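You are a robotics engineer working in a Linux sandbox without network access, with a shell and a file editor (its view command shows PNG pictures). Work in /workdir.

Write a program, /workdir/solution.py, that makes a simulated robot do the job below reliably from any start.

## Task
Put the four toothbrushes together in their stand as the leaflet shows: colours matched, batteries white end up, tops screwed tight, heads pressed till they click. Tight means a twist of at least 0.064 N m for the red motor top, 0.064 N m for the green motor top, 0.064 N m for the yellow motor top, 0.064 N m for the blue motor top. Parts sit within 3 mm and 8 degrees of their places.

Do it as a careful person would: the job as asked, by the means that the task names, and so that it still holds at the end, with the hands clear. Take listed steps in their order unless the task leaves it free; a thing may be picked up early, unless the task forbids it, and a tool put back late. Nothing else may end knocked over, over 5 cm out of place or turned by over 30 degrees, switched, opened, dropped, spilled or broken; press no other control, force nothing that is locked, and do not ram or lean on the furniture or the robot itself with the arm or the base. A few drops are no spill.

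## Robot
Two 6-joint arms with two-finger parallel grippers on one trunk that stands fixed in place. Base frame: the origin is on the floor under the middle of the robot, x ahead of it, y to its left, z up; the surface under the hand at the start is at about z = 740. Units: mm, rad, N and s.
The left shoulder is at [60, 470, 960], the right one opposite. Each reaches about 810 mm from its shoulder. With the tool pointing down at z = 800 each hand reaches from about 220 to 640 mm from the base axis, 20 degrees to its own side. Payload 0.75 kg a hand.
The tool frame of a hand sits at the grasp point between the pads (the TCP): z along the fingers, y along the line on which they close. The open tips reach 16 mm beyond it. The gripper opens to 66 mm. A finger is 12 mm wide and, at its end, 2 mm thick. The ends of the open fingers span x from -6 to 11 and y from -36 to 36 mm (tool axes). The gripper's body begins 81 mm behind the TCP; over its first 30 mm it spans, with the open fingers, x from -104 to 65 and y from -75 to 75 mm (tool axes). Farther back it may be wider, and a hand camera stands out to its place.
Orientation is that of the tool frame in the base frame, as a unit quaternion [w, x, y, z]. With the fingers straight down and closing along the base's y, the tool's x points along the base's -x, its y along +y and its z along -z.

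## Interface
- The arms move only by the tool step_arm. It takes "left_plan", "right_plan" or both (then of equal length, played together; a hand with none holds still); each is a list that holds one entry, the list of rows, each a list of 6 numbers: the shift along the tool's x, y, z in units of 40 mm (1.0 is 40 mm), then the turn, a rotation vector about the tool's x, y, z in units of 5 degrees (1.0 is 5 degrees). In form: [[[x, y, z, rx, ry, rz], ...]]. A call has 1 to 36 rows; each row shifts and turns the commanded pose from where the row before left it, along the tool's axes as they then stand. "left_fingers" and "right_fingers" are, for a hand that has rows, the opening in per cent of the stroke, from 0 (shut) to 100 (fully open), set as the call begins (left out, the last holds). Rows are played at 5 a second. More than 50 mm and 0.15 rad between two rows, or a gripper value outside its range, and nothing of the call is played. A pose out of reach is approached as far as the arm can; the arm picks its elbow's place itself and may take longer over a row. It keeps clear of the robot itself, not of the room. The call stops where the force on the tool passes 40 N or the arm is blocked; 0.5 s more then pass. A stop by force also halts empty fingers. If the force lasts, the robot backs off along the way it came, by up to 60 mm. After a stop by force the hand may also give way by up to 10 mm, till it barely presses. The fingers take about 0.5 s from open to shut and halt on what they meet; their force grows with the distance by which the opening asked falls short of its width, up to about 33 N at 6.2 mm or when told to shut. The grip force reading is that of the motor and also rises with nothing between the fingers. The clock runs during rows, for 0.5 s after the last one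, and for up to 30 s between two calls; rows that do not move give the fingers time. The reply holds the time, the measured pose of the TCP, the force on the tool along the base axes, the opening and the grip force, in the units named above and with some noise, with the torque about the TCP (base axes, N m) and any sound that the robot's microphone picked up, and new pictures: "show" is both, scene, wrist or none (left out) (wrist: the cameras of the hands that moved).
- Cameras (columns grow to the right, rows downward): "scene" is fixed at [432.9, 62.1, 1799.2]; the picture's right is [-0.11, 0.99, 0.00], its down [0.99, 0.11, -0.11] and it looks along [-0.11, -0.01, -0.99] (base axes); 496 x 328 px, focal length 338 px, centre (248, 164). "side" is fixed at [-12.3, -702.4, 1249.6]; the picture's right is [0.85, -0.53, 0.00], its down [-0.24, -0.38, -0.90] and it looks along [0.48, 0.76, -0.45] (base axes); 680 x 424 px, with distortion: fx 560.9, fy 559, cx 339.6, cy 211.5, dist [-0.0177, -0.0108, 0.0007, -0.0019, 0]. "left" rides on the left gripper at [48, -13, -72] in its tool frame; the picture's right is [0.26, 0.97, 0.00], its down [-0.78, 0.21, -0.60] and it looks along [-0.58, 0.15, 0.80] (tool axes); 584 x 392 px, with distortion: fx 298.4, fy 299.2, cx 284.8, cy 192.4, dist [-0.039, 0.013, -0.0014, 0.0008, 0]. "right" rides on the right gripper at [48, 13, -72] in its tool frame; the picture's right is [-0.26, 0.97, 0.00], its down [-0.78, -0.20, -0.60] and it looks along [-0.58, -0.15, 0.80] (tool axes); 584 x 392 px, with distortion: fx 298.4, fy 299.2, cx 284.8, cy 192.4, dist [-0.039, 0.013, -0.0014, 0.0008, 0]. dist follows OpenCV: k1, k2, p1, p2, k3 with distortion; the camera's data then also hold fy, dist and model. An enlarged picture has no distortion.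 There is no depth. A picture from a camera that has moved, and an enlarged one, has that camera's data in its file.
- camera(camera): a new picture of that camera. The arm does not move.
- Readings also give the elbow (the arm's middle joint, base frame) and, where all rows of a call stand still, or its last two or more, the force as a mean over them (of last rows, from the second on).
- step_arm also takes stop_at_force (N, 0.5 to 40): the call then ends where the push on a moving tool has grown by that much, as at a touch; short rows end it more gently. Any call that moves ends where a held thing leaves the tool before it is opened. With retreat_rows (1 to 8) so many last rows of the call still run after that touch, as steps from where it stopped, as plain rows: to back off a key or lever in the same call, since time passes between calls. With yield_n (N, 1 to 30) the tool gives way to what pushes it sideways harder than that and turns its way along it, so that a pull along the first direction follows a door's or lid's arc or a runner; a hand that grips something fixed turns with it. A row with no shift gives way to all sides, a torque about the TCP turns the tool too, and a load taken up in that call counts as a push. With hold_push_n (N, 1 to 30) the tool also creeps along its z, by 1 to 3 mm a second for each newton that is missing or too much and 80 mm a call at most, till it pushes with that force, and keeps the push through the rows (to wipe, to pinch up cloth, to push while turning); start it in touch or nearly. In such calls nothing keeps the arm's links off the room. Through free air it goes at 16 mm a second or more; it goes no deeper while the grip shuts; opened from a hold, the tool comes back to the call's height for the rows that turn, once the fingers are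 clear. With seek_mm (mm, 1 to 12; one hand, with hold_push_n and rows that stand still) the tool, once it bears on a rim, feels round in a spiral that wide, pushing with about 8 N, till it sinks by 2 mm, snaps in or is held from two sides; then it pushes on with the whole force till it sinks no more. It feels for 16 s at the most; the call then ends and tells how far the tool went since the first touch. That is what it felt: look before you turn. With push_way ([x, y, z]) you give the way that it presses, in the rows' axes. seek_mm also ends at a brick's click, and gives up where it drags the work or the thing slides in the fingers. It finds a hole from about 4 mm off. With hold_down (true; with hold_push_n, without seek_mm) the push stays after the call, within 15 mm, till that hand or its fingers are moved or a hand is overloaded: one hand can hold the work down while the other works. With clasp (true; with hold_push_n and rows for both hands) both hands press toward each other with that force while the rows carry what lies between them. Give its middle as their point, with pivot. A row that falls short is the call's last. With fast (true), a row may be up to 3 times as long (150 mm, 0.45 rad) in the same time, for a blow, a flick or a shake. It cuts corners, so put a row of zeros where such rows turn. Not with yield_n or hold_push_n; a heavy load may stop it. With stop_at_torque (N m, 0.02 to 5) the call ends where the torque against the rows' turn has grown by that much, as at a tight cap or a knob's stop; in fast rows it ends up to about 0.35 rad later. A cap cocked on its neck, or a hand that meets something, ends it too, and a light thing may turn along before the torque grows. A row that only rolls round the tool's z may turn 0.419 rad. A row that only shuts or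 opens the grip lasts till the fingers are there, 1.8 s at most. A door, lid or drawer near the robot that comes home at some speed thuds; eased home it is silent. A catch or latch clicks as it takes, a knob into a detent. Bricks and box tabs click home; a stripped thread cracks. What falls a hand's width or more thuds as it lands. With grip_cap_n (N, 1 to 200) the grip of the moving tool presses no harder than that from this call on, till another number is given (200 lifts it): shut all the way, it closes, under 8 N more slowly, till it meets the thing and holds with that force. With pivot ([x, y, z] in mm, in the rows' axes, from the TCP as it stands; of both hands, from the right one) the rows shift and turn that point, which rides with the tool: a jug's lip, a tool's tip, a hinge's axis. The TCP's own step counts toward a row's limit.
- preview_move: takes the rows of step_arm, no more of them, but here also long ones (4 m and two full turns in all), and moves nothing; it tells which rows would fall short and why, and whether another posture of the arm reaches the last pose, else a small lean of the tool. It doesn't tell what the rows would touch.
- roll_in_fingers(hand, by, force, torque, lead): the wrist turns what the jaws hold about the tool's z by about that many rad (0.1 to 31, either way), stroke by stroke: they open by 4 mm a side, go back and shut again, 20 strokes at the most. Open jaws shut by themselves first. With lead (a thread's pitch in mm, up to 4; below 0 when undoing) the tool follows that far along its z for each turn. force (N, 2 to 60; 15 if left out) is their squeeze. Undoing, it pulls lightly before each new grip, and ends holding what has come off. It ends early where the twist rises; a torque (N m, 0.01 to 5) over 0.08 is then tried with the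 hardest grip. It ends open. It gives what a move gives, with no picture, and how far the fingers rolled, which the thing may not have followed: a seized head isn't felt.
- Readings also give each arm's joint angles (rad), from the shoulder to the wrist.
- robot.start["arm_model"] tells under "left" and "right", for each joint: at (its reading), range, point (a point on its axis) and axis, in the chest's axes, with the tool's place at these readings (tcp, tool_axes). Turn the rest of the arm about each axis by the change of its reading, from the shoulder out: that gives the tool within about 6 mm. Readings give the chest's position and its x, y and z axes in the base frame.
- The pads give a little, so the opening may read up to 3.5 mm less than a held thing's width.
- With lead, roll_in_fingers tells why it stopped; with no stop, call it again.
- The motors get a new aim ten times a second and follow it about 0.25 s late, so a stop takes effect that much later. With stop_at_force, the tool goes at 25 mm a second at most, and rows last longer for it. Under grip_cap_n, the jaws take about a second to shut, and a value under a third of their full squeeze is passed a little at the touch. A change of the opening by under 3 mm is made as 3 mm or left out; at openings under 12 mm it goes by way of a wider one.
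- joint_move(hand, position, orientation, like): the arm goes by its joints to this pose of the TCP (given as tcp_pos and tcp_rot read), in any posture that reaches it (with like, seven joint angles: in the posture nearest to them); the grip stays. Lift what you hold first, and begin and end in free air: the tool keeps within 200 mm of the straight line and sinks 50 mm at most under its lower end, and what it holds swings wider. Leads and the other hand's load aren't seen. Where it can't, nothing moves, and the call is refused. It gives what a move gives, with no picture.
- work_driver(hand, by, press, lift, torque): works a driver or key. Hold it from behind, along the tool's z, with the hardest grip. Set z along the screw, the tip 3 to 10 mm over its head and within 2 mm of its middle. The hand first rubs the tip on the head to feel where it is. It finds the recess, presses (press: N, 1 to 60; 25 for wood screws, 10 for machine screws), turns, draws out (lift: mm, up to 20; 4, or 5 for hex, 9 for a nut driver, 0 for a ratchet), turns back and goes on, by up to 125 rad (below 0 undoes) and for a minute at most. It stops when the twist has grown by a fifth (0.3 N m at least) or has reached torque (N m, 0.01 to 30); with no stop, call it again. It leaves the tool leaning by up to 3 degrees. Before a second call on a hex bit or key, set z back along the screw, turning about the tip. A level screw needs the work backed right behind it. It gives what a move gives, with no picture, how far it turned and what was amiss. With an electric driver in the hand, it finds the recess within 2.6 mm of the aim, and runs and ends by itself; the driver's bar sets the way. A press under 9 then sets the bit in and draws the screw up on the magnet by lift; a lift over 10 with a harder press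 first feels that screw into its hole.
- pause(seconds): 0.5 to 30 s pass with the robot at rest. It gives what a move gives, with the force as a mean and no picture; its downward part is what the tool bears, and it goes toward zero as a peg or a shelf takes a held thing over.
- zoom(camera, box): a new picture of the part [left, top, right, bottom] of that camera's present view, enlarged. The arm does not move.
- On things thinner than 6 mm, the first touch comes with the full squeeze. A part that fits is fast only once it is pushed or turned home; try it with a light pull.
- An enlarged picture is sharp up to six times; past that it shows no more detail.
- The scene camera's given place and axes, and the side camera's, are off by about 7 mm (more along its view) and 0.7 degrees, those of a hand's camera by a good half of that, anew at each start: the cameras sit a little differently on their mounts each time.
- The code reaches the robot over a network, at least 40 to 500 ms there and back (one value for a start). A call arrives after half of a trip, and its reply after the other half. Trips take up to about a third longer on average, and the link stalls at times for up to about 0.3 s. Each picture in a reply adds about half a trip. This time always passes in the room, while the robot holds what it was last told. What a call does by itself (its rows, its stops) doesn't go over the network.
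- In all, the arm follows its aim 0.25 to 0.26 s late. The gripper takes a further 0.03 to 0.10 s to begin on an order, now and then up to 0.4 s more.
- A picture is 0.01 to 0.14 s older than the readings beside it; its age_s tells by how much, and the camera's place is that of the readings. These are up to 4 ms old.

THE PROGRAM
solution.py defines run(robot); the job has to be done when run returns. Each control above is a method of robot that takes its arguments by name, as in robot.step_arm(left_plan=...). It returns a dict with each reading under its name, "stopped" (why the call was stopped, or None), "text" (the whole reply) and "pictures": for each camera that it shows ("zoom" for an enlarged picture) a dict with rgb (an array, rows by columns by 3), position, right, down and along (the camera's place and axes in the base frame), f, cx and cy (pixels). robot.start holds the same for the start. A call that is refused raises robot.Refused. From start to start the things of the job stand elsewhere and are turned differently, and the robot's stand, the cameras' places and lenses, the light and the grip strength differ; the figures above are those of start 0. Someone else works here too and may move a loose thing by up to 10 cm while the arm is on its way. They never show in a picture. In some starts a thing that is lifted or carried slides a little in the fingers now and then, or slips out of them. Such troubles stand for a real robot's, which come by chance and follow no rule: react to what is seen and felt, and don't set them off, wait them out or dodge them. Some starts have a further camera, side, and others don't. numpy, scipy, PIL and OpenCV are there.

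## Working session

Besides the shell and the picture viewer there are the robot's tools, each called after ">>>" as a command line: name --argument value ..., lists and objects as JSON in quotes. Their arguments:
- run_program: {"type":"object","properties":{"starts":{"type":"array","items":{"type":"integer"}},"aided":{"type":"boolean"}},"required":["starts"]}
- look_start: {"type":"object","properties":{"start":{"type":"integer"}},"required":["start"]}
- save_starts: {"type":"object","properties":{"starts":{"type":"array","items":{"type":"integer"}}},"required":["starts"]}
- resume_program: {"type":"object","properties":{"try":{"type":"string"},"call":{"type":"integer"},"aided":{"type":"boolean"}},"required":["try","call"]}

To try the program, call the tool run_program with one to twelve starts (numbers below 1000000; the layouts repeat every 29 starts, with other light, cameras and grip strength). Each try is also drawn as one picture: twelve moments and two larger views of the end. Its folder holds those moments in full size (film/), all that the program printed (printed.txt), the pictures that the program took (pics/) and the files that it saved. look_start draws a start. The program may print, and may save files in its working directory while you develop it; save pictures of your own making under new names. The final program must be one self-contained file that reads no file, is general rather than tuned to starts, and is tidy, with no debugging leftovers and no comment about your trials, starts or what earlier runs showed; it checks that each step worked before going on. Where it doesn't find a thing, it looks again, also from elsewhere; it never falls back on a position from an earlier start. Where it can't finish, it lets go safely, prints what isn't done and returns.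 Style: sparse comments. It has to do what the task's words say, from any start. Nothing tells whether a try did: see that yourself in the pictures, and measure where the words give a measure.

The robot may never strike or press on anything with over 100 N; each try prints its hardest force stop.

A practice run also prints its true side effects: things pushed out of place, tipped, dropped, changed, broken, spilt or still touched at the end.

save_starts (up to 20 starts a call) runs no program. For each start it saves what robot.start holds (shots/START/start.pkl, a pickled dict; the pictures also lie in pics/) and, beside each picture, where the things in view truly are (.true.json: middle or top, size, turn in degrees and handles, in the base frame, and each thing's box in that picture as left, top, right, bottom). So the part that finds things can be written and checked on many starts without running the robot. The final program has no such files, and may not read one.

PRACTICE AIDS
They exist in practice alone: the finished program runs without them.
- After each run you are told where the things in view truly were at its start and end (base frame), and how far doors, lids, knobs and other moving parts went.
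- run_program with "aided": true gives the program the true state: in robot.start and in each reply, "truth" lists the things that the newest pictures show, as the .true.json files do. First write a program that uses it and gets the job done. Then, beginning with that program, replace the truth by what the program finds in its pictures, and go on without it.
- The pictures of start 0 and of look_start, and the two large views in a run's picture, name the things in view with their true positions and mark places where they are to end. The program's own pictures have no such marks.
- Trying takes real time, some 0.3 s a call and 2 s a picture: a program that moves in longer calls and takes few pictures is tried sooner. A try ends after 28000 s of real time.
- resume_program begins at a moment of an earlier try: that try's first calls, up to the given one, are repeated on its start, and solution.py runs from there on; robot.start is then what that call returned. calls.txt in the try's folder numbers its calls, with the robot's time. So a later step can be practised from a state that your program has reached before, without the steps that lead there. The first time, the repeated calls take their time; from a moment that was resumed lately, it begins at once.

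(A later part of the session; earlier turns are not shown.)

```bash
cd /workdir && cat src/30_parts.py src/35_stand.py src/45_eyes.py
```

```text
# ---------------------------------------------------------------- parts

class Solid:
    """A body of revolution about z: rows of height, radius and the colour up to the next row."""

    def __init__(self, rows, T=np.eye(4), bore=None):
        self.s, self.r = np.array([row[:2] for row in rows], float).T
        self.colours = [row[2] for row in rows[:-1]]
        self.T, self.bore = T, bore

    def distance(self, T, X):
        """Roughly the signed distance from the surface, where T is the pose of the whole part."""
        L = apply(inv(T @ self.T), X)
        s, r = L[..., 2], np.hypot(L[..., 0], L[..., 1])
        d = np.inf
        for s0, s1, r0, r1 in zip(self.s, self.s[1:], self.r, self.r[1:]):
            if s1 > s0:
                a, b = r - np.interp(s, (s0, s1), (r0, r1)), np.maximum(s0 - s, s - s1)
                d = np.minimum(d, np.hypot(np.maximum(a, 0), np.maximum(b, 0))
                               + np.minimum(np.maximum(a, b), 0))
        return d

    def slices(self, T):
        T = T @ self.T
        rims = [circle(apply(T, [0, 0, s]), r, T[:3, :3], 16)[0] for s, r in zip(self.s, self.r)]
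        return [np.vstack(pair) for pair in zip(rims, rims[1:])]

    def balls(self):
        s = np.linspace(self.s[0], self.s[-1], int((self.s[-1] - self.s[0]) / 6) + 3)[1:-1]
        r = np.minimum(np.interp(s, self.s, self.r), np.minimum(s - self.s[0], self.s[-1] - s))
        rims = [circle(self.s[k] * UP, self.r[k] - 1, count=8)[0] for k in (0, -1)]
        return np.c_[apply(self.T, np.vstack([np.outer(s, UP), *rims])), np.r_[r, np.ones(16)]]

    def surface(self):
        out = circle(0, 1, count=8)[0]
        count = int((self.s[-1] - self.s[0]) / 9) + 2
        rings = [(s, np.interp(s, self.s, self.r), out, self.colours[np.searchsorted(self.s, s) - 1])
                 for s in self.s[0] + (np.arange(count) + 0.5) / count * (self.s[-1] - self.s[0])]
        if self.r[-1] < 9:
            rings += [(self.s[k], 0.7 * self.r[k], 0 * out + way, self.colours[k]) for k, way in ((0, -UP), (-1, UP))]
        X, normals, names = map(np.concatenate, zip(*[(s * UP + r * out, n, [c] * 8) for s, r, n, c in rings if c]))
        return apply(self.T, X), normals @ self.T[:3, :3].T, names

    def outline(self, T, eye, colour, spacing):
        """The edges that are seen from the eye: outer outline, borders of colours, bore."""
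        T = T @ self.T
        p, a = T[:3, 3], T[:3, 2]
        h = (eye - p) @ a
        e1 = unit(eye - p - h * a + 1e-6)
        e2, rho = np.cross(a, e1), (eye - p) @ e1
        axes = np.c_[e1, e2, a]
        names = [colour if c == 'own' else c for c in self.colours]
        normals = unit(np.c_[np.diff(self.s), -np.diff(self.r)])
        normals = np.vstack([[0, -1], normals, [0, 1]])
        names = [names[0]] + names + [names[-1]]
        outer, inner = [], []
        for k, (s, r) in enumerate(zip(self.s, self.r)):
            X, along, out = circle(p + s * a, r, axes, int(2 * np.pi * r / spacing) + 6)
            (r0, s0), (r1, s1) = normals[k:k + 2]
            below = r0 * (rho * out @ e1 - r) + s0 * (h - s) > 0
            above = r1 * (rho * out @ e1 - r) + s1 * (h - s) > 0
            way = out * (r0 + r1) + a * (s0 + s1)
            for shown, name in ((below & ~above, names[k]), (above & ~below, names[k + 1])):
                outer.append((X[shown], along[shown], way[shown], name))
            for name, other, sign in ((names[k], names[k + 1], 1), (names[k + 1], names[k], -1)):
                if name in HUES and other == 'white':
                    front = dot(out, unit(eye - X)) > 0.15
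                    inner.append((X[front], along[front], sign * a, name))
            if k + 1 < len(self.s) and r1 > 0.5:
                t = np.linspace(0, 1, int((self.s[k + 1] - s) / spacing) + 3)[1:-1, None]
                ss, rr = s + t * (self.s[k + 1] - s), r + t * (self.r[k + 1] - r)
                c = (r - s1 * (h - s) / r1) / rho
                for sign in (1, -1) if abs(c) < 1 else ():
                    out = c * e1 + sign * np.sqrt(1 - c * c) * e2
                    outer.append((p + ss * a + rr * out, r1 * a - s1 * out, r1 * out + s1 * a,
                                  names[k + 1]))
        for s, r, sign in self.bore or ():
            if sign * (h - s) > 0.3 * rho:
                inner.append((*circle(p + s * a, r, axes, 16), 'dark'))
        return outer, inner


DISC = pose(rot_y(-np.pi / 2), (0, 0, 62))
SHAPES = {
    'handle': [Solid([(0, 12.87, 'own'), (70, 12.87, 'own'), (70, 10, 'own'), (80, 9.8)],
                     bore=[(80, 8.15, 1)])],
    'battery': [Solid([(0, 7, 'own'), (40.6, 7.08, 'white'), (40.7, 7.27, 'white'), (49, 7.27)])],
    'top': [Solid([(0, 12.95, 'own'), (4, 13.15, 'white'), (10, 13.3, 'white'), (16.8, 13.2, 'own'),
                   (18, 12.95, 'own'), (40, 12.95, 'own'), (56.2, 9.4, 'own'), (56.2, 2, ''), (80, 2)])],
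    'ring': [Solid([(0, 8.4, 'own'), (8.8, 8.4)], bore=[(0, 2.6, -1), (8.8, 2.6, 1)])],
    'head': [Solid([(0, 7, 'white'), (19.5, 7.05, 'white'), (44, 3.7, 'white'), (57, 3.6)]),
             Solid([(-3.4, 6.65, 'white'), (3, 6.6, 'cyan'), (3.1, 6.05, 'cyan'), (10, 6.05)], DISC)]}
LENGTH = {'handle': 80, 'battery': 50, 'top': 80, 'ring': 8.8, 'head': 69}
WIDTH = {'handle': 25.8, 'battery': 14.2, 'top': 26, 'ring': 16.8, 'head': 14.1}
# heights on a brush: where a part's foot enters, where the part is let go and where it ends
ENTRY = {'handle': 28, 'battery': 80, 'top': 80, 'ring': 150, 'head': 150}
RELEASE = {'handle': 0, 'battery': 56, 'top': 76, 'ring': 131, 'head': 135.3}
SEAT = {'handle': 0, 'battery': 38, 'top': 70, 'ring': 126.4, 'head': 135.3}
RING_OVER = pose(rot_y(np.pi), LENGTH['ring'] * UP)
TABLE, MAT, DECK, FLOOR = 740.0, 750.0, 786.0, 758.0


class Part:
    """A loose part. Its z runs from its foot upward as assembled; bristles point along -x."""

    def __init__(self, kind, colour, T):
        self.kind, self.colour, self.T = kind, colour, T
        self.solids, self.length = SHAPES[kind], LENGTH[kind]
        self.covered = -np.inf

    def __str__(self):
        return self.kind if self.kind in ('battery', 'head') else f'{self.colour} {self.kind}'

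    @property
    def axis(self):
        return self.T[:3, 2]

    @property
    def middle(self):
        return self.point(self.length / 2)

    def point(self, s):
        return self.T[:3, 3] + s * self.T[:3, 2]

    def twins(self, loose):
        """The part in the other poses in which it looks much the same. A loose handle may be either way up."""
        turns = pose(rot_z(np.array([-90, -20, 20, 90, 180]) * DEG)) if self.kind == 'head' else ()
        if self.kind == 'handle' and loose:
            turns = pose(DOWN, np.outer([80, 70], UP))
        return [self.at(self.T @ turn) for turn in turns]

    def at(self, T):
        moved = copy(self)
        moved.T = T
        return moved

    def distance(self, X):
        return np.min([solid.distance(self.T, X) for solid in self.solids], 0)

    def balls(self, T):
        return placed(T, np.vstack([solid.balls() for solid in self.solids]))

    def hull(self):
        return np.vstack([X for solid in self.solids for X in solid.slices(self.T)])

    def surface(self):
        """Points on the surface in the part's own axes, their normals and their colours."""
        X, normals, names = map(np.concatenate, zip(*[solid.surface() for solid in self.solids]))
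        return X, normals, np.where(names == 'own', self.colour, names)

    def paint(self, view, mask, grow=0):
        for solid in self.solids:
            for X in solid.slices(self.T):
                view.paint(mask, X, grow)

    def edges(self, view):
        spacing = max(1.2, 3 * view.depth(self.middle) / view.f)
        outlines = [s.outline(self.T, view.eye, self.colour, spacing) for s in self.solids]
        outer = [piece for o in outlines for piece in o[0]]
        edges = Edges(outer + [piece for o in outlines for piece in o[1]])
        beside = edges.X + 0.4 * edges.normals(view.eye)
        ray = unit(beside - view.eye)
        run = np.linspace(-1, 1, 41) * np.abs(np.linspace(-1, 1, 41)) * self.length
        hit = self.distance(beside[:, None] + run[:, None] * ray[:, None]) < 0
        is_outer = np.arange(len(beside)) < sum(len(piece[0]) for piece in outer)
        covered = np.where(is_outer, hit.any(1), hit[:, run < -3].any(1))
        spaced = np.diff(np.cumsum(norm(np.cross(edges.along, ray)) + 0.1) // 1, prepend=0) > 0
        return edges.keep(spaced & ~covered & (edges.name != '') & (edges.X[:, 2] > self.covered))


class Brush(Part):
    """What stands in one hole of the stand so far."""

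    def __init__(self, colour, foot):
        self.kind, self.colour, self.T, self.foot = 'brush', colour, pose(p=foot), foot
        self.solids, self.length, self.covered = [], 0, DECK + 1
        self.kinds, self.slack = [], 0
        self.receive(None)

    def under(self, point, radius=15):
        return norm((point - self.foot)[:2]) < radius

    def bears(self, part):
        return self.under(part.middle, 18) or self.under(part.point(0), 13)

    def receive(self, part):
        """A part has been let go here; from where it was looked at, and how far off it seemed."""
        self.newcomer, self.eyes, self.offsets, self.draws = part, [], [], []

    def proud(self, kind):
        """How far the brush stands up beyond the entry for a part."""
        return max(self.length - ENTRY[kind], 0)

    def add(self, kind):
        lift = pose(p=SEAT[kind] * UP)
        for solid in map(copy, SHAPES[kind]):
            solid.T, solid.colours = lift @ solid.T, [colour or 'white' for colour in solid.colours]
            self.solids.append(solid)
        self.length = max(self.length, SEAT[kind] + LENGTH[kind])
        self.kinds.append(kind)
        self.slack, self.newcomer = 2 * (kind == 'top'), None


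def fit_part(part, views, prior, reaches=(4, 2.5, 1.5, 0.8, 0.5), others=(), focus=None, blind=0):
    """Move a part onto its outlines in the views; prior is the information about its present pose.
    Outlines may swell a little, far ones do not tell the range of the point at the height focus, and
    each of several views may slip by its doubt. Gives the share of the edges that are in place."""
    start, masks = part.T, [np.zeros_like(view.hidden) for view in views]
    for view, mask in zip(views, masks):
        for other in others:
            nearer = norm(other.middle - view.eye) < norm(part.middle - view.eye)
            if other is not part and (nearer or other.colour == part.colour):
                other.paint(view, mask, 2)
    sights = [part.point(part.length / 2 if focus is None else focus) - view.eye for view in views]
    errors = np.zeros((len(views), 5))
    for reach in reaches:
        T, about = part.T, part.middle
        H, g = prior.copy(), prior @ twist(T, start, about)
        counts, sums = [], []
        for view, mask, sight, error in zip(views, masks, sights, errors):
            scale = view.f / max(view.depth(about), 25)
            pixels = np.clip(reach * scale, 2, 40)
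            part.T = shifted(T, error[:3] + error[4] * unit(sight))
            edges = part.edges(view)
            edges.keep(view.at(mask, view.project(edges.X)) == 0)
            offset, J, count = edges.search(view, pixels, about)
            J = np.c_[J, J[:, :3], norm(J[:, :3]), J[:, :3] @ unit(sight)]
            left = offset - J[:, 9] * error[3]
            weight = robust(left, pixels / 2) * 2
            Hv, gv = J.T @ (J * weight[:, None]), J.T @ (weight * (left + J[:, 6:] @ error))
            spread = block_diag(view.doubt * (len(views) > 1) + 1e-8 * np.eye(3), 0.04 ** 2,
                                max((norm(sight) / 130) ** 3, blind) ** 2)
            slack = np.linalg.inv(Hv[6:, 6:] + np.linalg.inv(spread))
            H, g = H + Hv[:6, :6] - Hv[:6, 6:] @ slack @ Hv[6:, :6], g + gv[:6] - Hv[:6, 6:] @ slack @ gv[6:]
            sums.append((slack, Hv[6:, :6], gv[6:]))
            counts.append(((np.abs(left) < max(1.2, 0.5 * scale)).sum(), count))
        step = np.linalg.solve(H, g)
        part.T, errors = twisted(T, step, about), [slack @ (gv - Hv @ step) for slack, Hv, gv in sums]
    for view, error, (agree, expected) in zip(views, errors, counts):
        view.slip, view.share = error[:3], agree / (expected + 6)
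    agree, expected = np.sum(counts, 0)
    return agree / (expected + 6)


def best_fit(fit, trials, margin=0, loose=False):
    """The best that fit gives (share, part, ...) for some trials and for the twins of the best among them."""
    best = None
    for trial in trials:
        result = fit(trial)
        best = result if best is None or result[0] > best[0] + margin else best
    twin = max(map(fit, best[1].twins(loose)), key=lambda result: result[0], default=best)
    return twin if twin[0] > best[0] + 0.05 else best


# ---------------------------------------------------------------- stand and mat

PLACES = 62.0 * np.array([-1.5, -0.5, 0.5, 1.5])
COLOURS = ('blue', 'yellow', 'green', 'red')
LABELS = unit([[-0.6, -0.2, 0.8], [0.55, 0.25, -0.8], [-0.6, 0.8, -0.2], [0.8, -0.4, -0.4]])


class Stand:
    """The stand on its mat. Its x points from the labels to the holes."""

    def __init__(self, T):
        self.T, self.colours = T, list(COLOURS)

    def hole(self, colour, z=DECK):
        return apply(self.T, [8, PLACES[self.colours.index(colour)], z])

    def ground(self, X):
        L = apply(inv(self.T), X)
        x, y = np.abs(L[..., 0]), np.abs(L[..., 1])
        return np.select([(x < 40) & (y < 125), (x < 120) & (y < 325)], [DECK, MAT], TABLE)

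    def distance(self, X):
        """The distance from the table, the mat, the cups and pins on it, and the stand."""
        x, y, z = np.moveaxis(apply(inv(self.T), X), -1, 0)
        cups, pins = (np.hypot(x - row, np.abs(np.abs(y) - 205) - 30) - r for row, r in ((-30, 10.5), (88, 2)))
        d = z - TABLE
        for side, top in ((np.maximum(np.abs(x) - 120, np.abs(y) - 325), MAT), (cups, MAT + 8), (pins, MAT + 13),
                          (np.maximum(np.abs(x) - 40, np.abs(y) - 125), DECK)):
            d = np.minimum(d, np.where(z < top, np.maximum(side, z - top), np.hypot(np.maximum(side, 0), z - top)))
        return d

    def patches(self):
        """Points in the stand's own axes by the colour that they have."""
        out = {c: np.array([[-26 + dx, y + dy, DECK] for dx in (-4, 4) for dy in (-14, 0, 14)])
               for c, y in zip(self.colours, PLACES)}
        out['light'] = np.array([[x, y, DECK] for x in (-26, 0, 32) for y in (-120, -62, 0, 62, 120)])
        return out

    def edges(self, view):
        pieces = [(*side, 'light') for side in rectangle(self.T, -40, 40, -125, 125, DECK, 4)]
        for colour, y in zip(self.colours, PLACES):
            label = rectangle(self.T, -34, -18, y - 20, y + 20, DECK + 0.5, 4)
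            pieces += [(*side, 'vivid') for side in label]
            pieces.append((*circle(self.hole(colour), 13.65), 'dark'))
        for X, along, out in rectangle(self.T, -119.8, 119.8, -324.6, 324.6, MAT, 6):
            if (view.eye - X[0]) @ out < -20:
                pieces.append((X, along, out, 'mat'))
        return Edges(pieces)

    def paint(self, view, mask, grow=0):
        view.paint(mask, apply(self.T, [[x, y, DECK] for x in (-35, -17) for y in (-115, 115)]), grow)

    def mark_bright(self, view):
        """Give a view a map of the white that is not the stand's own grey."""
        body, white, value = np.zeros_like(view.hidden), view.map('white'), view.rgb.max(-1)
        view.paint(body, apply(self.T, np.array(list(product((-42, 42), (-127, 127), (MAT, DECK))))), 1)
        level = np.percentile(np.r_[value[body * white > 0.5], 1], 70)
        view.maps['bright'] = np.uint8(255 * white * np.where(body, ramp(value / level, 1.1, 1.25), 1))

    def grey(self, view):
        uv = view.project(apply(self.T, self.patches()['light']))
        return np.median(view.at(view.rgb, uv[view.shows(uv)]), 0)


def find_stand(view):
    """The stand as a fixed camera sees it, or None. Corrects that camera's colours and pose."""
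    stand, best = Stand(np.eye(4)), 0.4
    tone = np.log(view.rgb + 0.03)
    spots = np.mgrid[250:650:4, -300:300:4, 0:1].reshape(3, -1).T
    uv = view.project(spots + DECK * UP)
    spots = spots[view.shows(uv) & (shade(view.at(view.rgb, uv), 'vivid') < 0.35)]
    for yaw in np.arange(-45, 46, 3) * DEG if len(spots) else ():
        *labels, deck = (view.at(tone, view.project(spots[:, None] + X @ rot_z(yaw).T))
                         for X in stand.patches().values())
        tints = (np.mean(labels, 2) - deck.mean(1)) @ LABELS.T
        score = np.minimum(tints.max(0), 0.3).sum(1) - deck.std(1).sum(1) - np.std(labels, 2).mean((0, 2))
        if score.max() > best:
            best, found = score.max(), (yaw, spots[score.argmax()], tints[:, score.argmax()].argmax(1))
    if best == 0.4 or len(set(found[2])) < 4:
        return None
    stand.T, stand.colours = pose(rot_z(found[0]), found[1]), [COLOURS[k] for k in found[2]]
    view.balance(stand.grey(view))
    given = view.T
    if not locate(view, stand, certainty([10, 10, 10, 1, 1, 3]), 3):
        return None
    seen_at = apply(given @ inv(view.T), apply(stand.T, [[0, -100, DECK], [0, 100, DECK]]))
    dx, dy, _ = seen_at[1] - seen_at[0]
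    T = pose(rot_z(np.arctan2(-dx, dy)), seen_at.mean(0) * [1, 1, 0])
    view.T, stand.T = T @ inv(stand.T) @ view.T, T
    return stand


def aim_roughly(view, stand):
    """Turn the camera by up to some degrees, so that the stand's colours fall into place."""
    span = 0.19 * view.f
    shifts = np.mgrid[-span:span:57j, -span:span:57j].reshape(2, -1, 1).T[0][:, None]
    tone = np.log(view.rgb + 0.03)
    maps = {name: ramp(tone @ np.float32(tint), 0.15, 0.4) for name, tint in zip(COLOURS, LABELS)}
    maps['light'] = view.map('light')
    maps = {name: cv2.GaussianBlur(m, (0, 0), span / 28) for name, m in maps.items()}
    given, best = view.T, (-1,)
    for roll in np.arange(-8, 9, 2) * DEG:
        view.T = given @ pose(rot_z(roll))
        score = sum(view.at(maps[name], view.project(apply(stand.T, X)) + shifts).sum(1)
                    for name, X in stand.patches().items())
        if score.max() > best[0]:
            best = (score.max(), view.T, shifts[score.argmax(), 0])
    view.T = best[1]
    X = apply(stand.T, np.vstack(list(stand.patches().values())))
    X = X[view.shows(view.project(X) + best[2])]
    if len(X) > 3:
        rays = unit(np.insert((view.project(X) + best[2] - view.centre) / view.f, 2, 1, -1))
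        view.T = pose(Rotation.align_vectors(unit(X - view.eye), rays)[0].as_matrix(), view.eye)


def locate(view, stand, prior, reach):
    """Move the camera so that stand and mat fit its picture, from reach pixels off at most. Gives
    what the edges alone tell of a further twist (information, gradient), or None."""
    start = view.T
    for pixels in np.geomspace(max(reach, 2), 1.5, 3 + int(np.log2(max(reach, 2)))):
        offset, J, count = stand.edges(view).search(view, max(pixels, 2), view.eye)
        pull, step = prior @ twist(view.T, start, view.eye), np.zeros(6)
        for _ in range(3):
            weight = robust(offset + J @ step, pixels / 2.5) * 2
            H, g = J.T @ (J * weight[:, None]), -J.T @ (weight * offset)
            step = np.linalg.solve(H + prior, g + pull)
        view.T = twisted(view.T, step, view.eye)
    if (np.abs(offset + J @ step) < 0.6).sum() < max(60, 0.45 * count):
        view.T = start
        return None
    return H, g - H @ step


# ---------------------------------------------------------------- looking

class Eyes:
    """Takes pictures and finds out from where they were taken."""

    def __init__(self, link, arms):
        self.link, self.arms, self.stand = link, arms, None
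        self.gains = {name: np.ones(3) for name in link.readings['pictures']}
        self.lenses = {arm: View(link.readings['pictures'][arm.side], np.ones(3)) for arm in arms}

    def fixed_views(self, name):
        """Enlarged views of the table from a fixed camera. The first call also finds the stand."""
        picture = self.link.call('camera', camera=name)['pictures'][name]
        whole = View(picture, self.gains[name])
        middle = self.enlarge(name, whole, np.array([[x, y, MAT] for x in (300, 560) for y in (-220, 320)]))
        stand = find_stand(middle)
        if stand is None:
            raise Trouble(f'the {name} camera does not show the stand')
        self.stand, self.gains[name] = self.stand or stand, middle.gains
        whole = View(picture, middle.gains)
        whole.T = self.stand.T @ inv(stand.T) @ middle.T @ inv(middle.given) @ whole.given
        tiles = [apply(self.stand.T, [[x + i, y + j, MAT + 20] for i in (-125, 125) for j in (-160, 160)])
                 for x, y in ((-80, -300), (-80, 0), (-80, 300), (130, -300), (130, 300))]
        return [self.enlarge(name, whole, tile) for tile in tiles]

    def plain_view(self, arm, picture):
        """A hand camera's picture at the pose that the calibration gives, with the fingers masked."""
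        view = View(picture, self.gains[arm.side])
        for hand in self.arms:
            hand.refresh()
        view.T = arm.T @ arm.camera @ inv(arm.read_pose() @ arm.mount) @ view.given
        for hand, side in product(self.arms, (-1, 1)):
            if hand is arm or side * unit(view.eye - hand.T[:3, 3]) @ hand.T[:3, 1] > -0.3:
                view.paint(view.hidden, apply(hand.T, finger_corners(hand.reading('gripper_width'), side)))
        grow = np.ones((int(view.f / (60 if len(arm.sightings) > 5 else 10)) | 1,) * 2, np.uint8)
        dark = cv2.dilate((view.rgb.max(2) < 0.2).astype(np.uint8), np.ones((5, 5), np.uint8))
        view.hidden = cv2.dilate(view.hidden, grow) & dark | cv2.erode(view.hidden, grow)
        return view

    def hand_view(self, arm, picture, parts):
        """The same, placed by the stand where that is in sight, which also improves the calibration."""
        view, J = self.plain_view(arm, picture), arm.camera_at(arm.read)[1]
        doubt = J @ arm.spread @ J.T + np.linalg.inv(SLACK)
        blur = np.sqrt(np.trace(doubt[3:, 3:]))
        fingers = view.hidden.copy()
        for part in parts:
            part.paint(view, view.hidden, 2)
        if blur > 0.6 * DEG:
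            aim_roughly(view, self.stand)
            doubt = np.linalg.inv(certainty([15, 15, 15, 4, 4, 4]))
        found = locate(view, self.stand, np.linalg.inv(doubt * 4), view.f * min(0.033, 8 * blur))
        if found:
            if not arm.sightings:
                view.balance(self.stand.grey(view))
                self.gains[arm.side] = view.gains
            arm.learn(arm.read, view.T, *found)
            arm.correct((view.T @ inv(arm.camera) - arm.T)[:3, 3])
        else:
            view.T = arm.T @ arm.camera
        view.doubt = arm.doubt = (0.5 if found else 4) * np.eye(3)
        view.hidden = fingers
        return view

    def zoom(self, name, view, X):
        """The part of a view that shows the points X, enlarged six times at the most."""
        uv = view.project(X)
        half = view.size / 2 * np.clip((np.ptp(uv, axis=0) / view.size).max(), 1 / 6, 1)
        middle = np.clip((uv.min(0) + uv.max(0)) / 2, half, view.size - half)
        box = [int(round(x)) for x in np.r_[middle - half, middle + half]]
        return self.link.call('zoom', camera=name, box=box)['pictures']['zoom']

    def enlarge(self, name, view, X):
        close = View(self.zoom(name, view, X), self.gains[name])
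        close.T = view.T @ inv(view.given) @ close.given
        return close

    def close_up(self, arm, X):
        lens = self.lenses[arm]
        lens.T = arm.T @ arm.camera
        shown = lens.frames(lens.project(X), -20)
        return self.plain_view(arm, self.zoom(arm.side, lens, X[shown] if shown.any() else X))
```

```bash
cd /workdir && cat src/50_finding.py; sed -n 111,260p src/55_plans.py
```

```text
# ---------------------------------------------------------------- finding things

def grid(x, y, spacing):
    return np.mgrid[x[0]:x[1]:spacing, y[0]:y[1]:spacing, 0:1].reshape(3, -1).T


def around(point, radius, spacing):
    return grid(*(point[:2, None] + [-radius, radius]), spacing)


class Evidence:
    """The colours that some views show beside the things that are known."""

    def __init__(self, views, known=()):
        self.views, self.free, self.layers = views, [], {}
        for view in views:
            mask = view.hidden.copy()
            for thing in known:
                thing.paint(view, mask, 1)
            self.free.append(mask == 0)

    def share(self, name, middles, offsets, normals=None):
        """For each middle, the share of the points around it that are seen in a colour."""
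        total = np.zeros((len(middles), 2))
        for k, view in enumerate(self.views):
            inside = np.flatnonzero(view.frames(view.project(middles), -view.f * norm(offsets).max() / 300))
            if (k, name) not in self.layers:
                self.layers[k, name] = np.uint8(255 * np.dstack([self.free[k] * view.map(name), self.free[k]]))
            for chunk in np.array_split(inside, len(inside) // 5000 + 1) if len(inside) else ():
                v = (np.float32((middles[chunk] - view.eye) @ view.T[:3, :3])[:, None]
                     + np.float32(offsets @ view.T[:3, :3]))
                uv = v[..., :2] * (view.f / np.maximum(v[..., 2:], 1)) + view.centre
                seen = cv2.remap(self.layers[k, name], np.float32(uv), None, cv2.INTER_NEAREST)
                weight = np.ones(seen.shape[:2]) if normals is None else 2 * ramp(
                    unit(view.eye - middles[chunk]) @ normals.T, 0.1, 0.4)
                total[chunk] += (weight[:, None] @ seen)[:, 0] / (255 * len(offsets))
        return total[:, 0] / (total[:, 1] + 0.15 * np.sqrt(len(self.views)) + len(self.views) / 30)


class Leaflet:
    """The leaflet that leans back behind the mat; its pose is that of its lower edge."""
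    HALF, BACK, HIGH = 210, 145, 262

    def __init__(self, views, stand):
        evidence, best = Evidence(views, [stand]), -1
        spots = apply(stand.T, grid((125, 300), (-250, 250), 5)) + (TABLE + 5) * UP
        slope = unit([self.BACK, 0, self.HIGH])
        for yaw in np.arange(-20, 21, 4) * DEG:
            R = stand.T[:3, :3] @ rot_z(yaw)
            inner, outer = (np.array([y * EY + d * slope for y in np.linspace(-190, 190, 7)] + [
                side * (self.HALF - d) * EY + t * slope for side in (-1, 1) for t in (20, 60, 110, 170)]) @ R.T
                for d in (6, -12))
            score = evidence.share('light', spots, inner) - evidence.share('light', spots, outer)
            if score.max() > best:
                best, self.T = score.max(), pose(R, spots[score.argmax()])

    def distance(self, X):
        L = apply(inv(self.T), X)
        return np.max([L @ unit([-self.HIGH, 0, self.BACK]), np.abs(L[..., 1]) - self.HALF,
                       L[..., 2] - self.HIGH, -L[..., 0]], 0) - 4

    def paint(self, view, mask, grow=0):
        if apply(inv(self.T), view.eye) @ [-self.HIGH, 0, self.BACK] < 0:
            view.paint(mask, apply(self.T, [[t * self.BACK, y * self.HALF, t * self.HIGH]
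                                            for t in (0, 1) for y in (-1, 1)]), grow)


def cloth_outline(view):
    """The patches in the colours of the towel and the shirt that are too large to be parts."""
    outline = np.zeros_like(view.hidden)
    for name, breadth in (('towel', 10), ('shirt', 3)):
        mask = np.uint8(cv2.blur(view.map(name), (7, 7)) > 0.4) & (view.hidden == 0)
        for contour in cv2.findContours(mask, cv2.RETR_EXTERNAL, cv2.CHAIN_APPROX_SIMPLE)[0]:
            scale = view.f / view.depth(view.cast(contour.mean((0, 1)), MAT + 30))
            if cv2.contourArea(contour) > 1500 * scale ** 2:
                patch = cv2.drawContours(0 * mask, [cv2.convexHull(contour) if name == 'shirt' else contour], 0, 1, -1)
                cut = not view.shows(contour[:, 0] + np.array([[[4, 4]], [[-4, -4]]]), 0).all()
                if distance_transform_edt(patch).max() > (2 if cut else 3) * breadth * scale:
                    outline |= cv2.dilate(patch, np.ones((5, 5), np.uint8))
    return outline


class Cloths:
    """The space that the towel and the shirt take up, carved from their outlines."""
    CELL, CORNER, SIZE = 8, np.array([150, -700, TABLE + 4]), (88, 184, 24)

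    def __init__(self, views, outlines, parts=()):
        X = np.float32(self.CORNER + self.CELL * np.moveaxis(np.indices(self.SIZE), 0, -1))
        seen, outlined, tinted, towel = np.zeros((4,) + self.SIZE, np.float32)
        for view, outline in zip(views, outlines):
            uv, unknown = np.array([view.project(slab) for slab in X], np.float32), view.hidden & ~outline
            for part in parts:
                part.paint(view, unknown, 1)
            visible = view.frames(uv, 3) & (view.at(unknown, uv) == 0)
            tint = cv2.blur(view.map('towel') + view.map('shirt'), (9, 9)) > 0.2
            seen, outlined = seen + visible, outlined + visible * view.at(outline, uv)
            tinted += visible * view.at(outline | tint, uv)
            towel += visible * view.at(view.map('towel') - view.map('shirt'), uv)
        solid = (tinted > 0.65 * seen) & (outlined > 0.2 * seen) & (X[..., 2] < TABLE + np.where(towel > 0, 105, 40))
        # only a low corner can stick out with nothing under it
        solid[..., 2:] = np.cumprod(solid[..., 2:], 2)
        solid[-1, -1, -1] = 1
        self.field = self.CELL * distance_transform_edt(1 - solid)

    def distance(self, X):
        cells = np.clip(np.round((X - self.CORNER) / self.CELL), 0, np.subtract(self.SIZE, 1)).astype(int)
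        return self.field[cells[..., 0], cells[..., 1], cells[..., 2]]


def rests(kind):
    """The ways in which a part can rest, and how likely each is."""
    yaws = rot_z(np.arange(0, 360, 15) * DEG)
    lying = yaws @ rot_y(np.pi / 2)
    ways = {'head': [(yaws[::2], 1)],
            'ring': [(yaws[:1], 1), (lying[:12:2], 0.85), (yaws[::2] @ rot_y(50 * DEG), 0.8)],
            'top': [(yaws[:1], 1), (lying, 1)]}.get(kind, [(yaws[:1], 1), (lying, 1), ([DOWN], 0.7)])
    return [(R, odds) for group, odds in ways for R in group]


def lying_heads(evidence, spots, stand):
    """A lying head mostly hides its bristles, so it is sought as a white bar on darker ground."""
    def stands_out(inside, outside):
        return evidence.share('bright', spots, inside) - evidence.share('bright', spots, outside)

    for view in evidence.views:
        stand.mark_bright(view)
    spots = spots[np.argsort(-stands_out(circle(0, 2, count=4)[0], circle(0, 18, count=12)[0]))[:300]]
    widths = [(-22, 4.5), (-14, 4.5), (-6, 4.5), (2, 4), (10, 3), (18, 1.5), (26, 1.5), (37, 4)]
    inside, outside = (np.array([(0, side * (y + margin), z) for z, y in widths for side in (-1, 1)]) for margin in (0, 6))
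    outside = np.vstack([outside, [[0, 0, -30], [0, 0, 49]] * 2])
    for R in rot_z(np.arange(0, 360, 10) * DEG) @ rot_y(-87 * DEG):
        score = stands_out(inside @ R.T, outside @ R.T)
        yield from ((max(score[k], 0), 0.6, pose(R, spots[k] - 25 * R[:, 2])) for k in np.argsort(-score)[:10])


def guesses(part, evidence, spots):
    """Poses of rest at the spots, with how well they explain the colours in the views and their odds."""
    X, normals, names = part.surface()
    found, likely, hull = [], {}, part.hull()

    def lone(middles):
        """A ring is a small spot of its colour, and no piece of a larger patch."""
        return 1 - evidence.share(part.colour, middles, circle(0, 19, count=8)[0]) if part.kind == 'ring' else 1

    for R, odds in rests(part.kind):
        low, high = (hull @ R[2]).min(), (hull @ R[2]).max()
        # the lower flank of a standing part mirrors the table
        true_colour = (X @ R[2] > low + 0.4 * (high - low)) | (names == 'white') | (high - low < 40)
        key = X[true_colour & (names == part.colour)].mean(0)
        height = key @ R[2] - low
        level = round(height / 4)
        if level not in likely:
            out = np.vstack([circle(0, 1, count=4)[0], [UP] if height < 20 else np.zeros((0, 3))])
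            score = evidence.share(part.colour, spots + height * UP, 4 * out, out)
            best = np.argsort(-score)[:3000]
            best = best[np.argsort(-score[best] * lone(spots[best] + height * UP))[:300]]
            likely[level] = spots[best[score[best] > 0.1]]
        middles = likely[level] + height * UP
        score = lone(middles)
        for name in set(names):
            own = true_colour & (names == name)
            share = evidence.share(name, middles, (X[own] - key) @ R.T, normals[own] @ R.T)
            score = score * share ** (1 if name == part.colour else 0.5)
        found += [(score[k], odds, pose(R, middles[k] - R @ key)) for k in peaks(score, middles)[:25]]
    return found


def peaks(score, X):
    """The best point of each small square, in the order of their scores."""
    order = np.argsort(-score)
    return order[np.sort(np.unique(X[order, :2] // 10, axis=0, return_index=True)[1])]


def resting(part, shift, lift):
    """What is known of a part that rests somewhere near its present pose."""
    lean = 0.3 if abs(part.axis[2]) > 0.99 else 8
    return certainty([shift, shift, lift, lean, lean, 15])


def search(kind, colour, views, spots, world, others, known=(), least=0.1):
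    """The part that the views show best at one of the spots, or None. Beside a cloth, colours tell less."""
    spots = spots + np.outer(world.stand.ground(spots), UP)
    found = guesses(Part(kind, colour, np.eye(4)), Evidence(views, [world.stand, *others, *known]), spots)
    if kind == 'head':
        found += lying_heads(Evidence(views, [*others, *known]), spots + 8 * UP, world.stand)
    found = [(score, odds * (0.7 + 0.3 * ramp(world.cloths.distance(T[:3, 3]), 15, 35)), T) for score, odds, T in found]
    best, tried = (None, least), []
    for score, odds, T in sorted(found, key=lambda guess: -guess[0] * guess[1]):
        part, weight = Part(kind, colour, T), np.sqrt(score) * odds
        if len(tried) == (6 if kind != 'ring' else 14):
            break
        near = [(norm(part.middle - p), part.axis @ a) for p, a in tried if norm(part.middle - p) < 40]
        if weight < best[1] or len(near) > 8 or any(apart < 12 and alike > 0.85 for apart, alike in near):
            continue
        tried.append((part.middle, part.axis))
        sharp = [view.f / norm(view.eye - part.middle) * view.shows(view.project(part.hull())).mean() ** 2
                 for view in views]
        clear = [views[k] for k in np.argsort(sharp)[::-1][:4] if sharp[k] > 0.1]
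        share = fit_part(part, clear, resting(part, 5, 2), (5, 3, 2, 1.2), others) if clear else 0
        if weight * share > best[1]:
            best = (part, weight * share)
    return best[0]


def chamfer(view, ring):
    """How plainly the face of a ring that a close view shows has a second edge round its bore."""
    normal = ring.axis * np.sign((view.eye - ring.middle) @ ring.axis)
    centre = ring.middle + normal * ring.length / 2
    aslant = (centre - view.eye) / ((view.eye - centre) @ normal) + normal
    axes = np.c_[unit(aslant), np.cross(normal, unit(aslant)), normal]
    out, tone = np.roll(circle(0, 1, axes, 120)[0], 24, 0), view.rgb.sum(2)

    def step(centres, radius):
        inner, outer = (sample(tone, view.project(centres[:, None] + (radius + d) * out)) for d in (-0.13, 0.13))
        return (outer - inner) / np.median(outer)

    centres = centre + grid((-3, 3), (-3, 3), 0.07) @ axes.T
    rims = centres[step(centres, 2.6).mean(1).argmax()] + np.outer([0.4, 0.5, 0.6], aslant)
    edge, grain = (np.abs(step(rims, r)[:, :48].reshape(3, 6, 8).mean(2)).mean(1).max() for r in (3.12, 3.9))
    return edge - grain


def right_way_up(ring, view, former):
    """A ring's pose with the chamfered face as its foot; if no face is seen, with its axis near the former."""
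    facing = unit(view.eye - ring.middle) @ ring.axis
    wrong = (chamfer(view, ring) > 0.045) == (facing > 0) if abs(facing) > 0.3 else ring.axis @ former < 0
    return ring.T @ RING_OVER if wrong else ring.T


def seam_widths(view, top):
    """How far apart the outermost edges round the foot of a top lie, along some strips of its front."""
    x, y, _ = apply(inv(top.T), view.eye)
    out, heights = rot_z(np.arctan2(y, x) + np.linspace(-45, 45, 120) * DEG)[..., 0], np.arange(-7, 2, 0.04)
    uv = view.project(apply(top.T, 12.9 * out[:, None] + np.outer(heights, UP)))
    tone = np.log(np.maximum(sample(view.rgb, uv), 0) + 0.03).reshape(10, 12, -1, 3).mean(1)
    shown = view.shows(uv).reshape(10, 12, -1).all(1)
    widths = []
    for slope, seen in zip(norm(gaussian_filter1d(tone, 1.4, axis=1, order=1)) * shown, shown):
        if seen[heights > -2].all():
            level = max(0.45 * slope.max(), 5 * np.median(slope[seen]))
            edges = (slope > level) & (slope >= np.roll(slope, 1)) & (slope >= np.roll(slope, -1))
            widths.append(np.ptp(heights[edges]) if edges.any() else 0)
    return widths


def slides(arm, views, others):
    """Poses between the fingers that explain the colours in the views, the best first."""
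    part, evidence, found = arm.held, Evidence(views, others), []
    X, normals, names = part.surface()
    X, pad = X - part.length / 2 * UP, apply(arm.T, 9 * UP)
    for tip in np.arange(-96, 97, 12) * DEG:
        R = arm.T[:3, :3] @ rot_y(tip) @ arm.hold[:3, :3]
        reach = np.array([WIDTH[part.kind] / 2 + 3, part.length / 2 + 6])
        steps = grid(*np.c_[-reach, reach], 2.5)
        middles = pad + steps[:, :2] @ [np.cross(arm.T[:3, 1], R[:, 2]), R[:, 2]]
        score = np.prod([evidence.share(name, middles, X[names == name] @ R.T, normals[names == name] @ R.T)
                         for name in set(names)], 0)
        found += [(score[k], pose(R, middles[k] - part.length / 2 * R[:, 2])) for k in np.argsort(-score)[[0, 6]]]
    return [T for _, T in sorted(found, key=lambda guess: -guess[0])[:8]]

# an arm takes a part with one grasp; at the goal, the same grasp may have another spin
Move = namedtuple('Move', 'cost arm take give opening goal final')
# an arm turns a top clockwise through these tool poses, given in the axes of the brush
Stroke = namedtuple('Stroke', 'cost arm poses sweep')


class Planner:
    """Plans how a part gets to a goal, if need be by way of a place where the grip is changed."""

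    def __init__(self, world, arms, part, avoid=()):
        self.world, self.arms, self.part = world, arms, part
        self.G, self.openings, self.own = grasps(part.kind)
        for G in avoid:
            self.own = self.own + 3 * (norm(self.G[..., :3, 2] - G[:3, 2]) < 0.3)

    def costs(self, arm, T, moves):
        return np.array([self.world.cost(arm, T @ G, opening, moves, [self.part])
                         for G, opening in zip(self.G, self.openings)])

    def taking(self, arm):
        """A grasp is better near the present posture, and where it cannot pinch a cloth."""
        T, side = self.part.T @ self.G, WIDTH[self.part.kind] / 2 + 3
        tips = apply(T, [(x, y, 16) for x in (-6, 6) for y in (-side, side)])
        pinch = ramp(self.world.cloths.distance(tips), 28, 0) * (1 + ramp(tips[..., 2], TABLE + 14, TABLE + 3))
        way = np.abs(arm.solve_all(T)[0] - arm.q).max(-1)
        return self.costs(arm, self.part.T, PICKING) + 1.5 * pinch.sum(-1) + np.minimum(way, 0.6)

    def seating(self, arm, goal):
        """Grasps are better from above, and where the camera sees the part's foot."""
        camera = self.G @ arm.camera
        foot = apply(inv(camera), np.zeros(3))
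        return (self.costs(arm, goal, PLACING) + (TILTS[:, None] / 1.1) ** 2
                + ramp(-foot[..., 1] / np.maximum(foot[..., 2], 1), 0.4, 0.6)
                + 1.5 * ramp(unit(camera[..., :3, 3])[..., 2], 0.96, 0.99))

    def pair(self, arm, taking, giving, goal):
        if self.part.kind == 'head':
            total = taking + giving + self.own
            take = give = np.unravel_index(total.argmin(), total.shape)
        else:
            total = (taking + self.own).min(-1) + giving.min(-1)
            grip = np.unravel_index(total.argmin(), total.shape)
            take, give = (*grip, (taking + self.own)[grip].argmin()), (*grip, giving[grip].argmin())
        return Move(total.min(), arm, self.G[take], self.G[give], self.openings[take[0]], goal, True)

    def rest_poses(self, as_held=False):
        """Poses on free spots of the mat and the table where the part could be set down."""
        stand, part = self.world.stand, self.part
        spots = grid((290, 520), (-400, 400), 10)
        spots[:, 2] = stand.ground(spots)
        disc = around(0 * UP, 60, 10)
        disc = disc[norm(disc) < part.length / 2 + 15]
        spots = spots[(np.ptp(stand.ground(spots[:, None] + disc), axis=1) == 0) & (spots[:, 2] < DECK)]
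        free = np.min([stand.distance(spots + 70 * UP), self.world.cloths.distance(spots)]
                      + [thing.distance(spots + 10 * UP) for thing in self.world.things(part)], 0)
        score = (np.minimum(free, 90) + 8 * np.minimum(stand.distance(spots[:, None] + disc + 9 * UP).min(1), 9)
                 - 0.05 * norm(spots - part.middle) - 0.2 * np.abs(spots[:, 0] - 380) + 2 * (spots[:, 2] - TABLE))
        yaws = rot_z(np.arange(0, 360, 45) * DEG)
        turns = [*yaws] if part.kind == 'head' else [np.eye(3), *yaws @ rot_y(np.pi / 2)]
        if as_held or part.kind == 'head' and part.axis[2] < 0.9:
            turns += [*yaws @ part.T[:3, :3]]
        hull = Part(part.kind, part.colour, np.eye(4)).hull() - part.length / 2 * UP
        for _ in range(4):
            spot = spots[score.argmax()]
            score[norm(spots - spot) < 130] -= 1000
            for R in turns:
                yield pose(R, spot - (hull @ R[2]).min() * UP - part.length / 2 * R[:, 2])

    def plan(self, goal):
        takings = {arm: self.taking(arm) for arm in self.arms}
        seatings = {arm: self.seating(arm, goal) for arm in self.arms}
        best = min((self.pair(arm, takings[arm], seatings[arm], goal) for arm in self.arms), key=by_cost)
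        least = min((cost + self.own).min() for cost in takings.values()) + 7
        for count, T in enumerate(self.rest_poses()):
            if best.cost < least + count / 3:
                break
            there = {arm: self.costs(arm, T, PICKING) for arm in self.arms}
            first = min((self.pair(arm, takings[arm], there[arm], T) for arm in self.arms), key=by_cost)
            then = min(self.pair(arm, there[arm], seatings[arm], goal).cost for arm in self.arms)
            raising = min((there[arm] + self.own)[:, np.abs(TILTS) < 1.1].min() for arm in self.arms)
            first = first._replace(cost=first.cost + min(then, 30 + raising, 50) + 0.5 * (T[2, 2] < 0.5), final=False)
            best = min(best, first, key=by_cost)
        return best


def by_cost(option):
    return option.cost


def plan_draw(world, arm, goal, other=None, failed=()):
    """The way along which a held part is best drawn into its entry, and its lean for that.
    The shoulder should not have to rise while it pushes."""
    ways, best = circle(0, 1, count=12)[0], (np.inf, EX, 0 * EX)
    upright = arm.solve_all(goal @ inv(arm.hold))[0]
    for way, share in product(ways, (1, 0.6)):
        lean = share * LEAN[arm.held.kind] * np.cross(UP, way)
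        start, end = (twisted(goal, np.r_[d * way, lean], goal[:3, 3]) @ inv(arm.hold) for d in (-2, 4))
        shoulder = [arm.solve_all(start)[0][1], arm.solve_all(end)[0][1], upright[1]]
        cost = (world.cost(arm, end, arm.reading('gripper_width'), PLACING[:2], [arm.held], other)
                + np.maximum(-np.diff(shoulder), 0) @ [300, 100] - 5 * share
                + sum(1.5 * ramp(way @ former, 0.3, 0.8) for former in failed))
        best = min(best, (cost, way, lean), key=lambda option: option[0])
    return best[1:]


def plan_stroke(world, arm, brush, other=None):
    """The best turn that an arm can give the top of a brush: long if it works alone, else short."""
    grips = [(33, 9, tilt, 0) for tilt in range(-30, 91, 6)] + [(37, 4, tilt, 0.5) for tilt in range(48, 67, 2)]
    height, depth, tilt, own = np.array(grips).T[..., None]
    G = grasp(SEAT['top'] + height, depth, np.arange(0, -360, -5) * DEG, tilt * DEG)
    T = pose(p=brush.foot) @ G
    costs = own + world.cost(arm, T, WIDTH['top'] + 10, [(0, 0), (25, 0), (60, 0)], [brush], other)
    best = Stroke(np.inf, arm, None, 0)
    for poses, cost, q in zip(G, costs, arm.solve_all(T)[0]):
        cost = np.where(np.abs(q - np.roll(q, 1, 0)).max(1) < 0.45, cost, np.inf)
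        for count in (4, 6, 10, 13, 19, 25, 31, 37, 46, 56, 61)[:None if other is None else 3]:
            spans = (np.arange(len(cost))[:, None] + np.arange(count)) % len(cost)
            total = cost[spans].max(1) + (140 if other is None else 25) / (count - 1)
            if total.min() < best.cost:
                best = Stroke(total.min(), arm, poses[spans[total.argmin()]], (count - 1) * 5 * DEG)
    return best


def plan_hold(world, arms, brush):
    """The arm and the grasp with which to hold a handle, and the stroke of the other arm."""
    headings, tilts = np.arange(0, 360, 5) * DEG, np.arange(60, 91, 5) * DEG
    G = grasp(np.array([46, 52, 58])[:, None, None], 6, headings, tilts[:, None]).reshape(-1, 4, 4)
    T, best = pose(p=brush.foot) @ G, (np.inf,)
    for holder, turner in (arms, arms[::-1]):
        costs = world.cost(holder, T, WIDTH['handle'] + 8, [(0, 0), (25, 0), (55, 0)], [brush])
        for _ in range(8):
            k = costs.argmin()
            if costs[k] + 2 < best[0]:
                stroke = plan_stroke(world, turner, brush, placed(T[k], hand_balls(WIDTH['handle'], holder.sign)))
                if costs[k] + stroke.cost < best[0]:
                    best = (costs[k] + stroke.cost, holder, G[k], stroke)
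            costs[norm(G[:, :3, 2] - G[k, :3, 2]) < 0.15] += 3
    if len(best) == 1:
        raise Trouble(f'the two hands do not fit round the {brush}')
    return best[1:]
```

```bash
cd /workdir && awk 'length>120{print FILENAME":"FNR": "$0}' src/*.py; grep -n "angle(" src/*.py | grep -v rectangle; grep -n "except" src/*.py; cat tmp/ed.py; python3 dev/names.py dev/sol.py
```

```text
src/50_finding.py:131:     inside, outside = (np.array([(0, side * (y + margin), z) for z, y in widths for side in (-1, 1)]) for margin in (0, 6))
src/60_handling.py:96:         free = np.min([world.room(shifted(rays, -lower * UP), beam, skip, placed((*poses, other.T)[0], other.balls()), False)
src/60_handling.py:202:             if part is not but and not self.world.perched(part) and view.shows(uv, 15).all() and norm(view.eye - part.middle) < 400:
src/60_handling.py:297:             other = best_fit(lambda trial: fit(trial, [3, 0.8, 3, 1.5, 8, 1.5]), map(part.at, slides(arm, views, others)))
src/70_job.py:253:             stuck = part.kind in ('top', 'head') and gap_of(part) < -2 and brush.under(part.middle, 20) and part.axis[2] > 0.98
src/10_geometry.py:113:def angle(a, b):
src/40_arm.py:26:        except self.robot.Refused as refusal:
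src/40_arm.py:332:            except Trouble:
src/60_handling.py:107:            except Trouble:
src/60_handling.py:119:                except Trouble:
src/60_handling.py:139:            except Trouble:
src/60_handling.py:350:                except Trouble:
src/70_job.py:103:            except Trouble:
src/70_job.py:288:            except Trouble as trouble:
src/70_job.py:296:        except Trouble:
src/70_job.py:335:    except Trouble as trouble:
src/70_job.py:341:        except Trouble as trouble:
def sub(f,a,b,new):
    f='/workdir/'+f; s=open(f).read(); i=s.index(a); j=s.index(b,i) if b else len(s); open(f,'w').write(s[:i]+new+s[j:])
def rep(f,a,b):
    f='/workdir/'+f; s=open(f).read(); assert s.count(a)==1,(f,a,s.count(a)); open(f,'w').write(s.replace(a,b))
unused globals ['angle']
unknown attrs ['BACK', 'CELL', 'CORNER', 'HALF', 'HIGH', 'Refused', 'SIZE', '_replace', 'arm', 'final', 'give', 'goal', 'poses', 'start', 'sweep']
long lines 5 lines 2357
```

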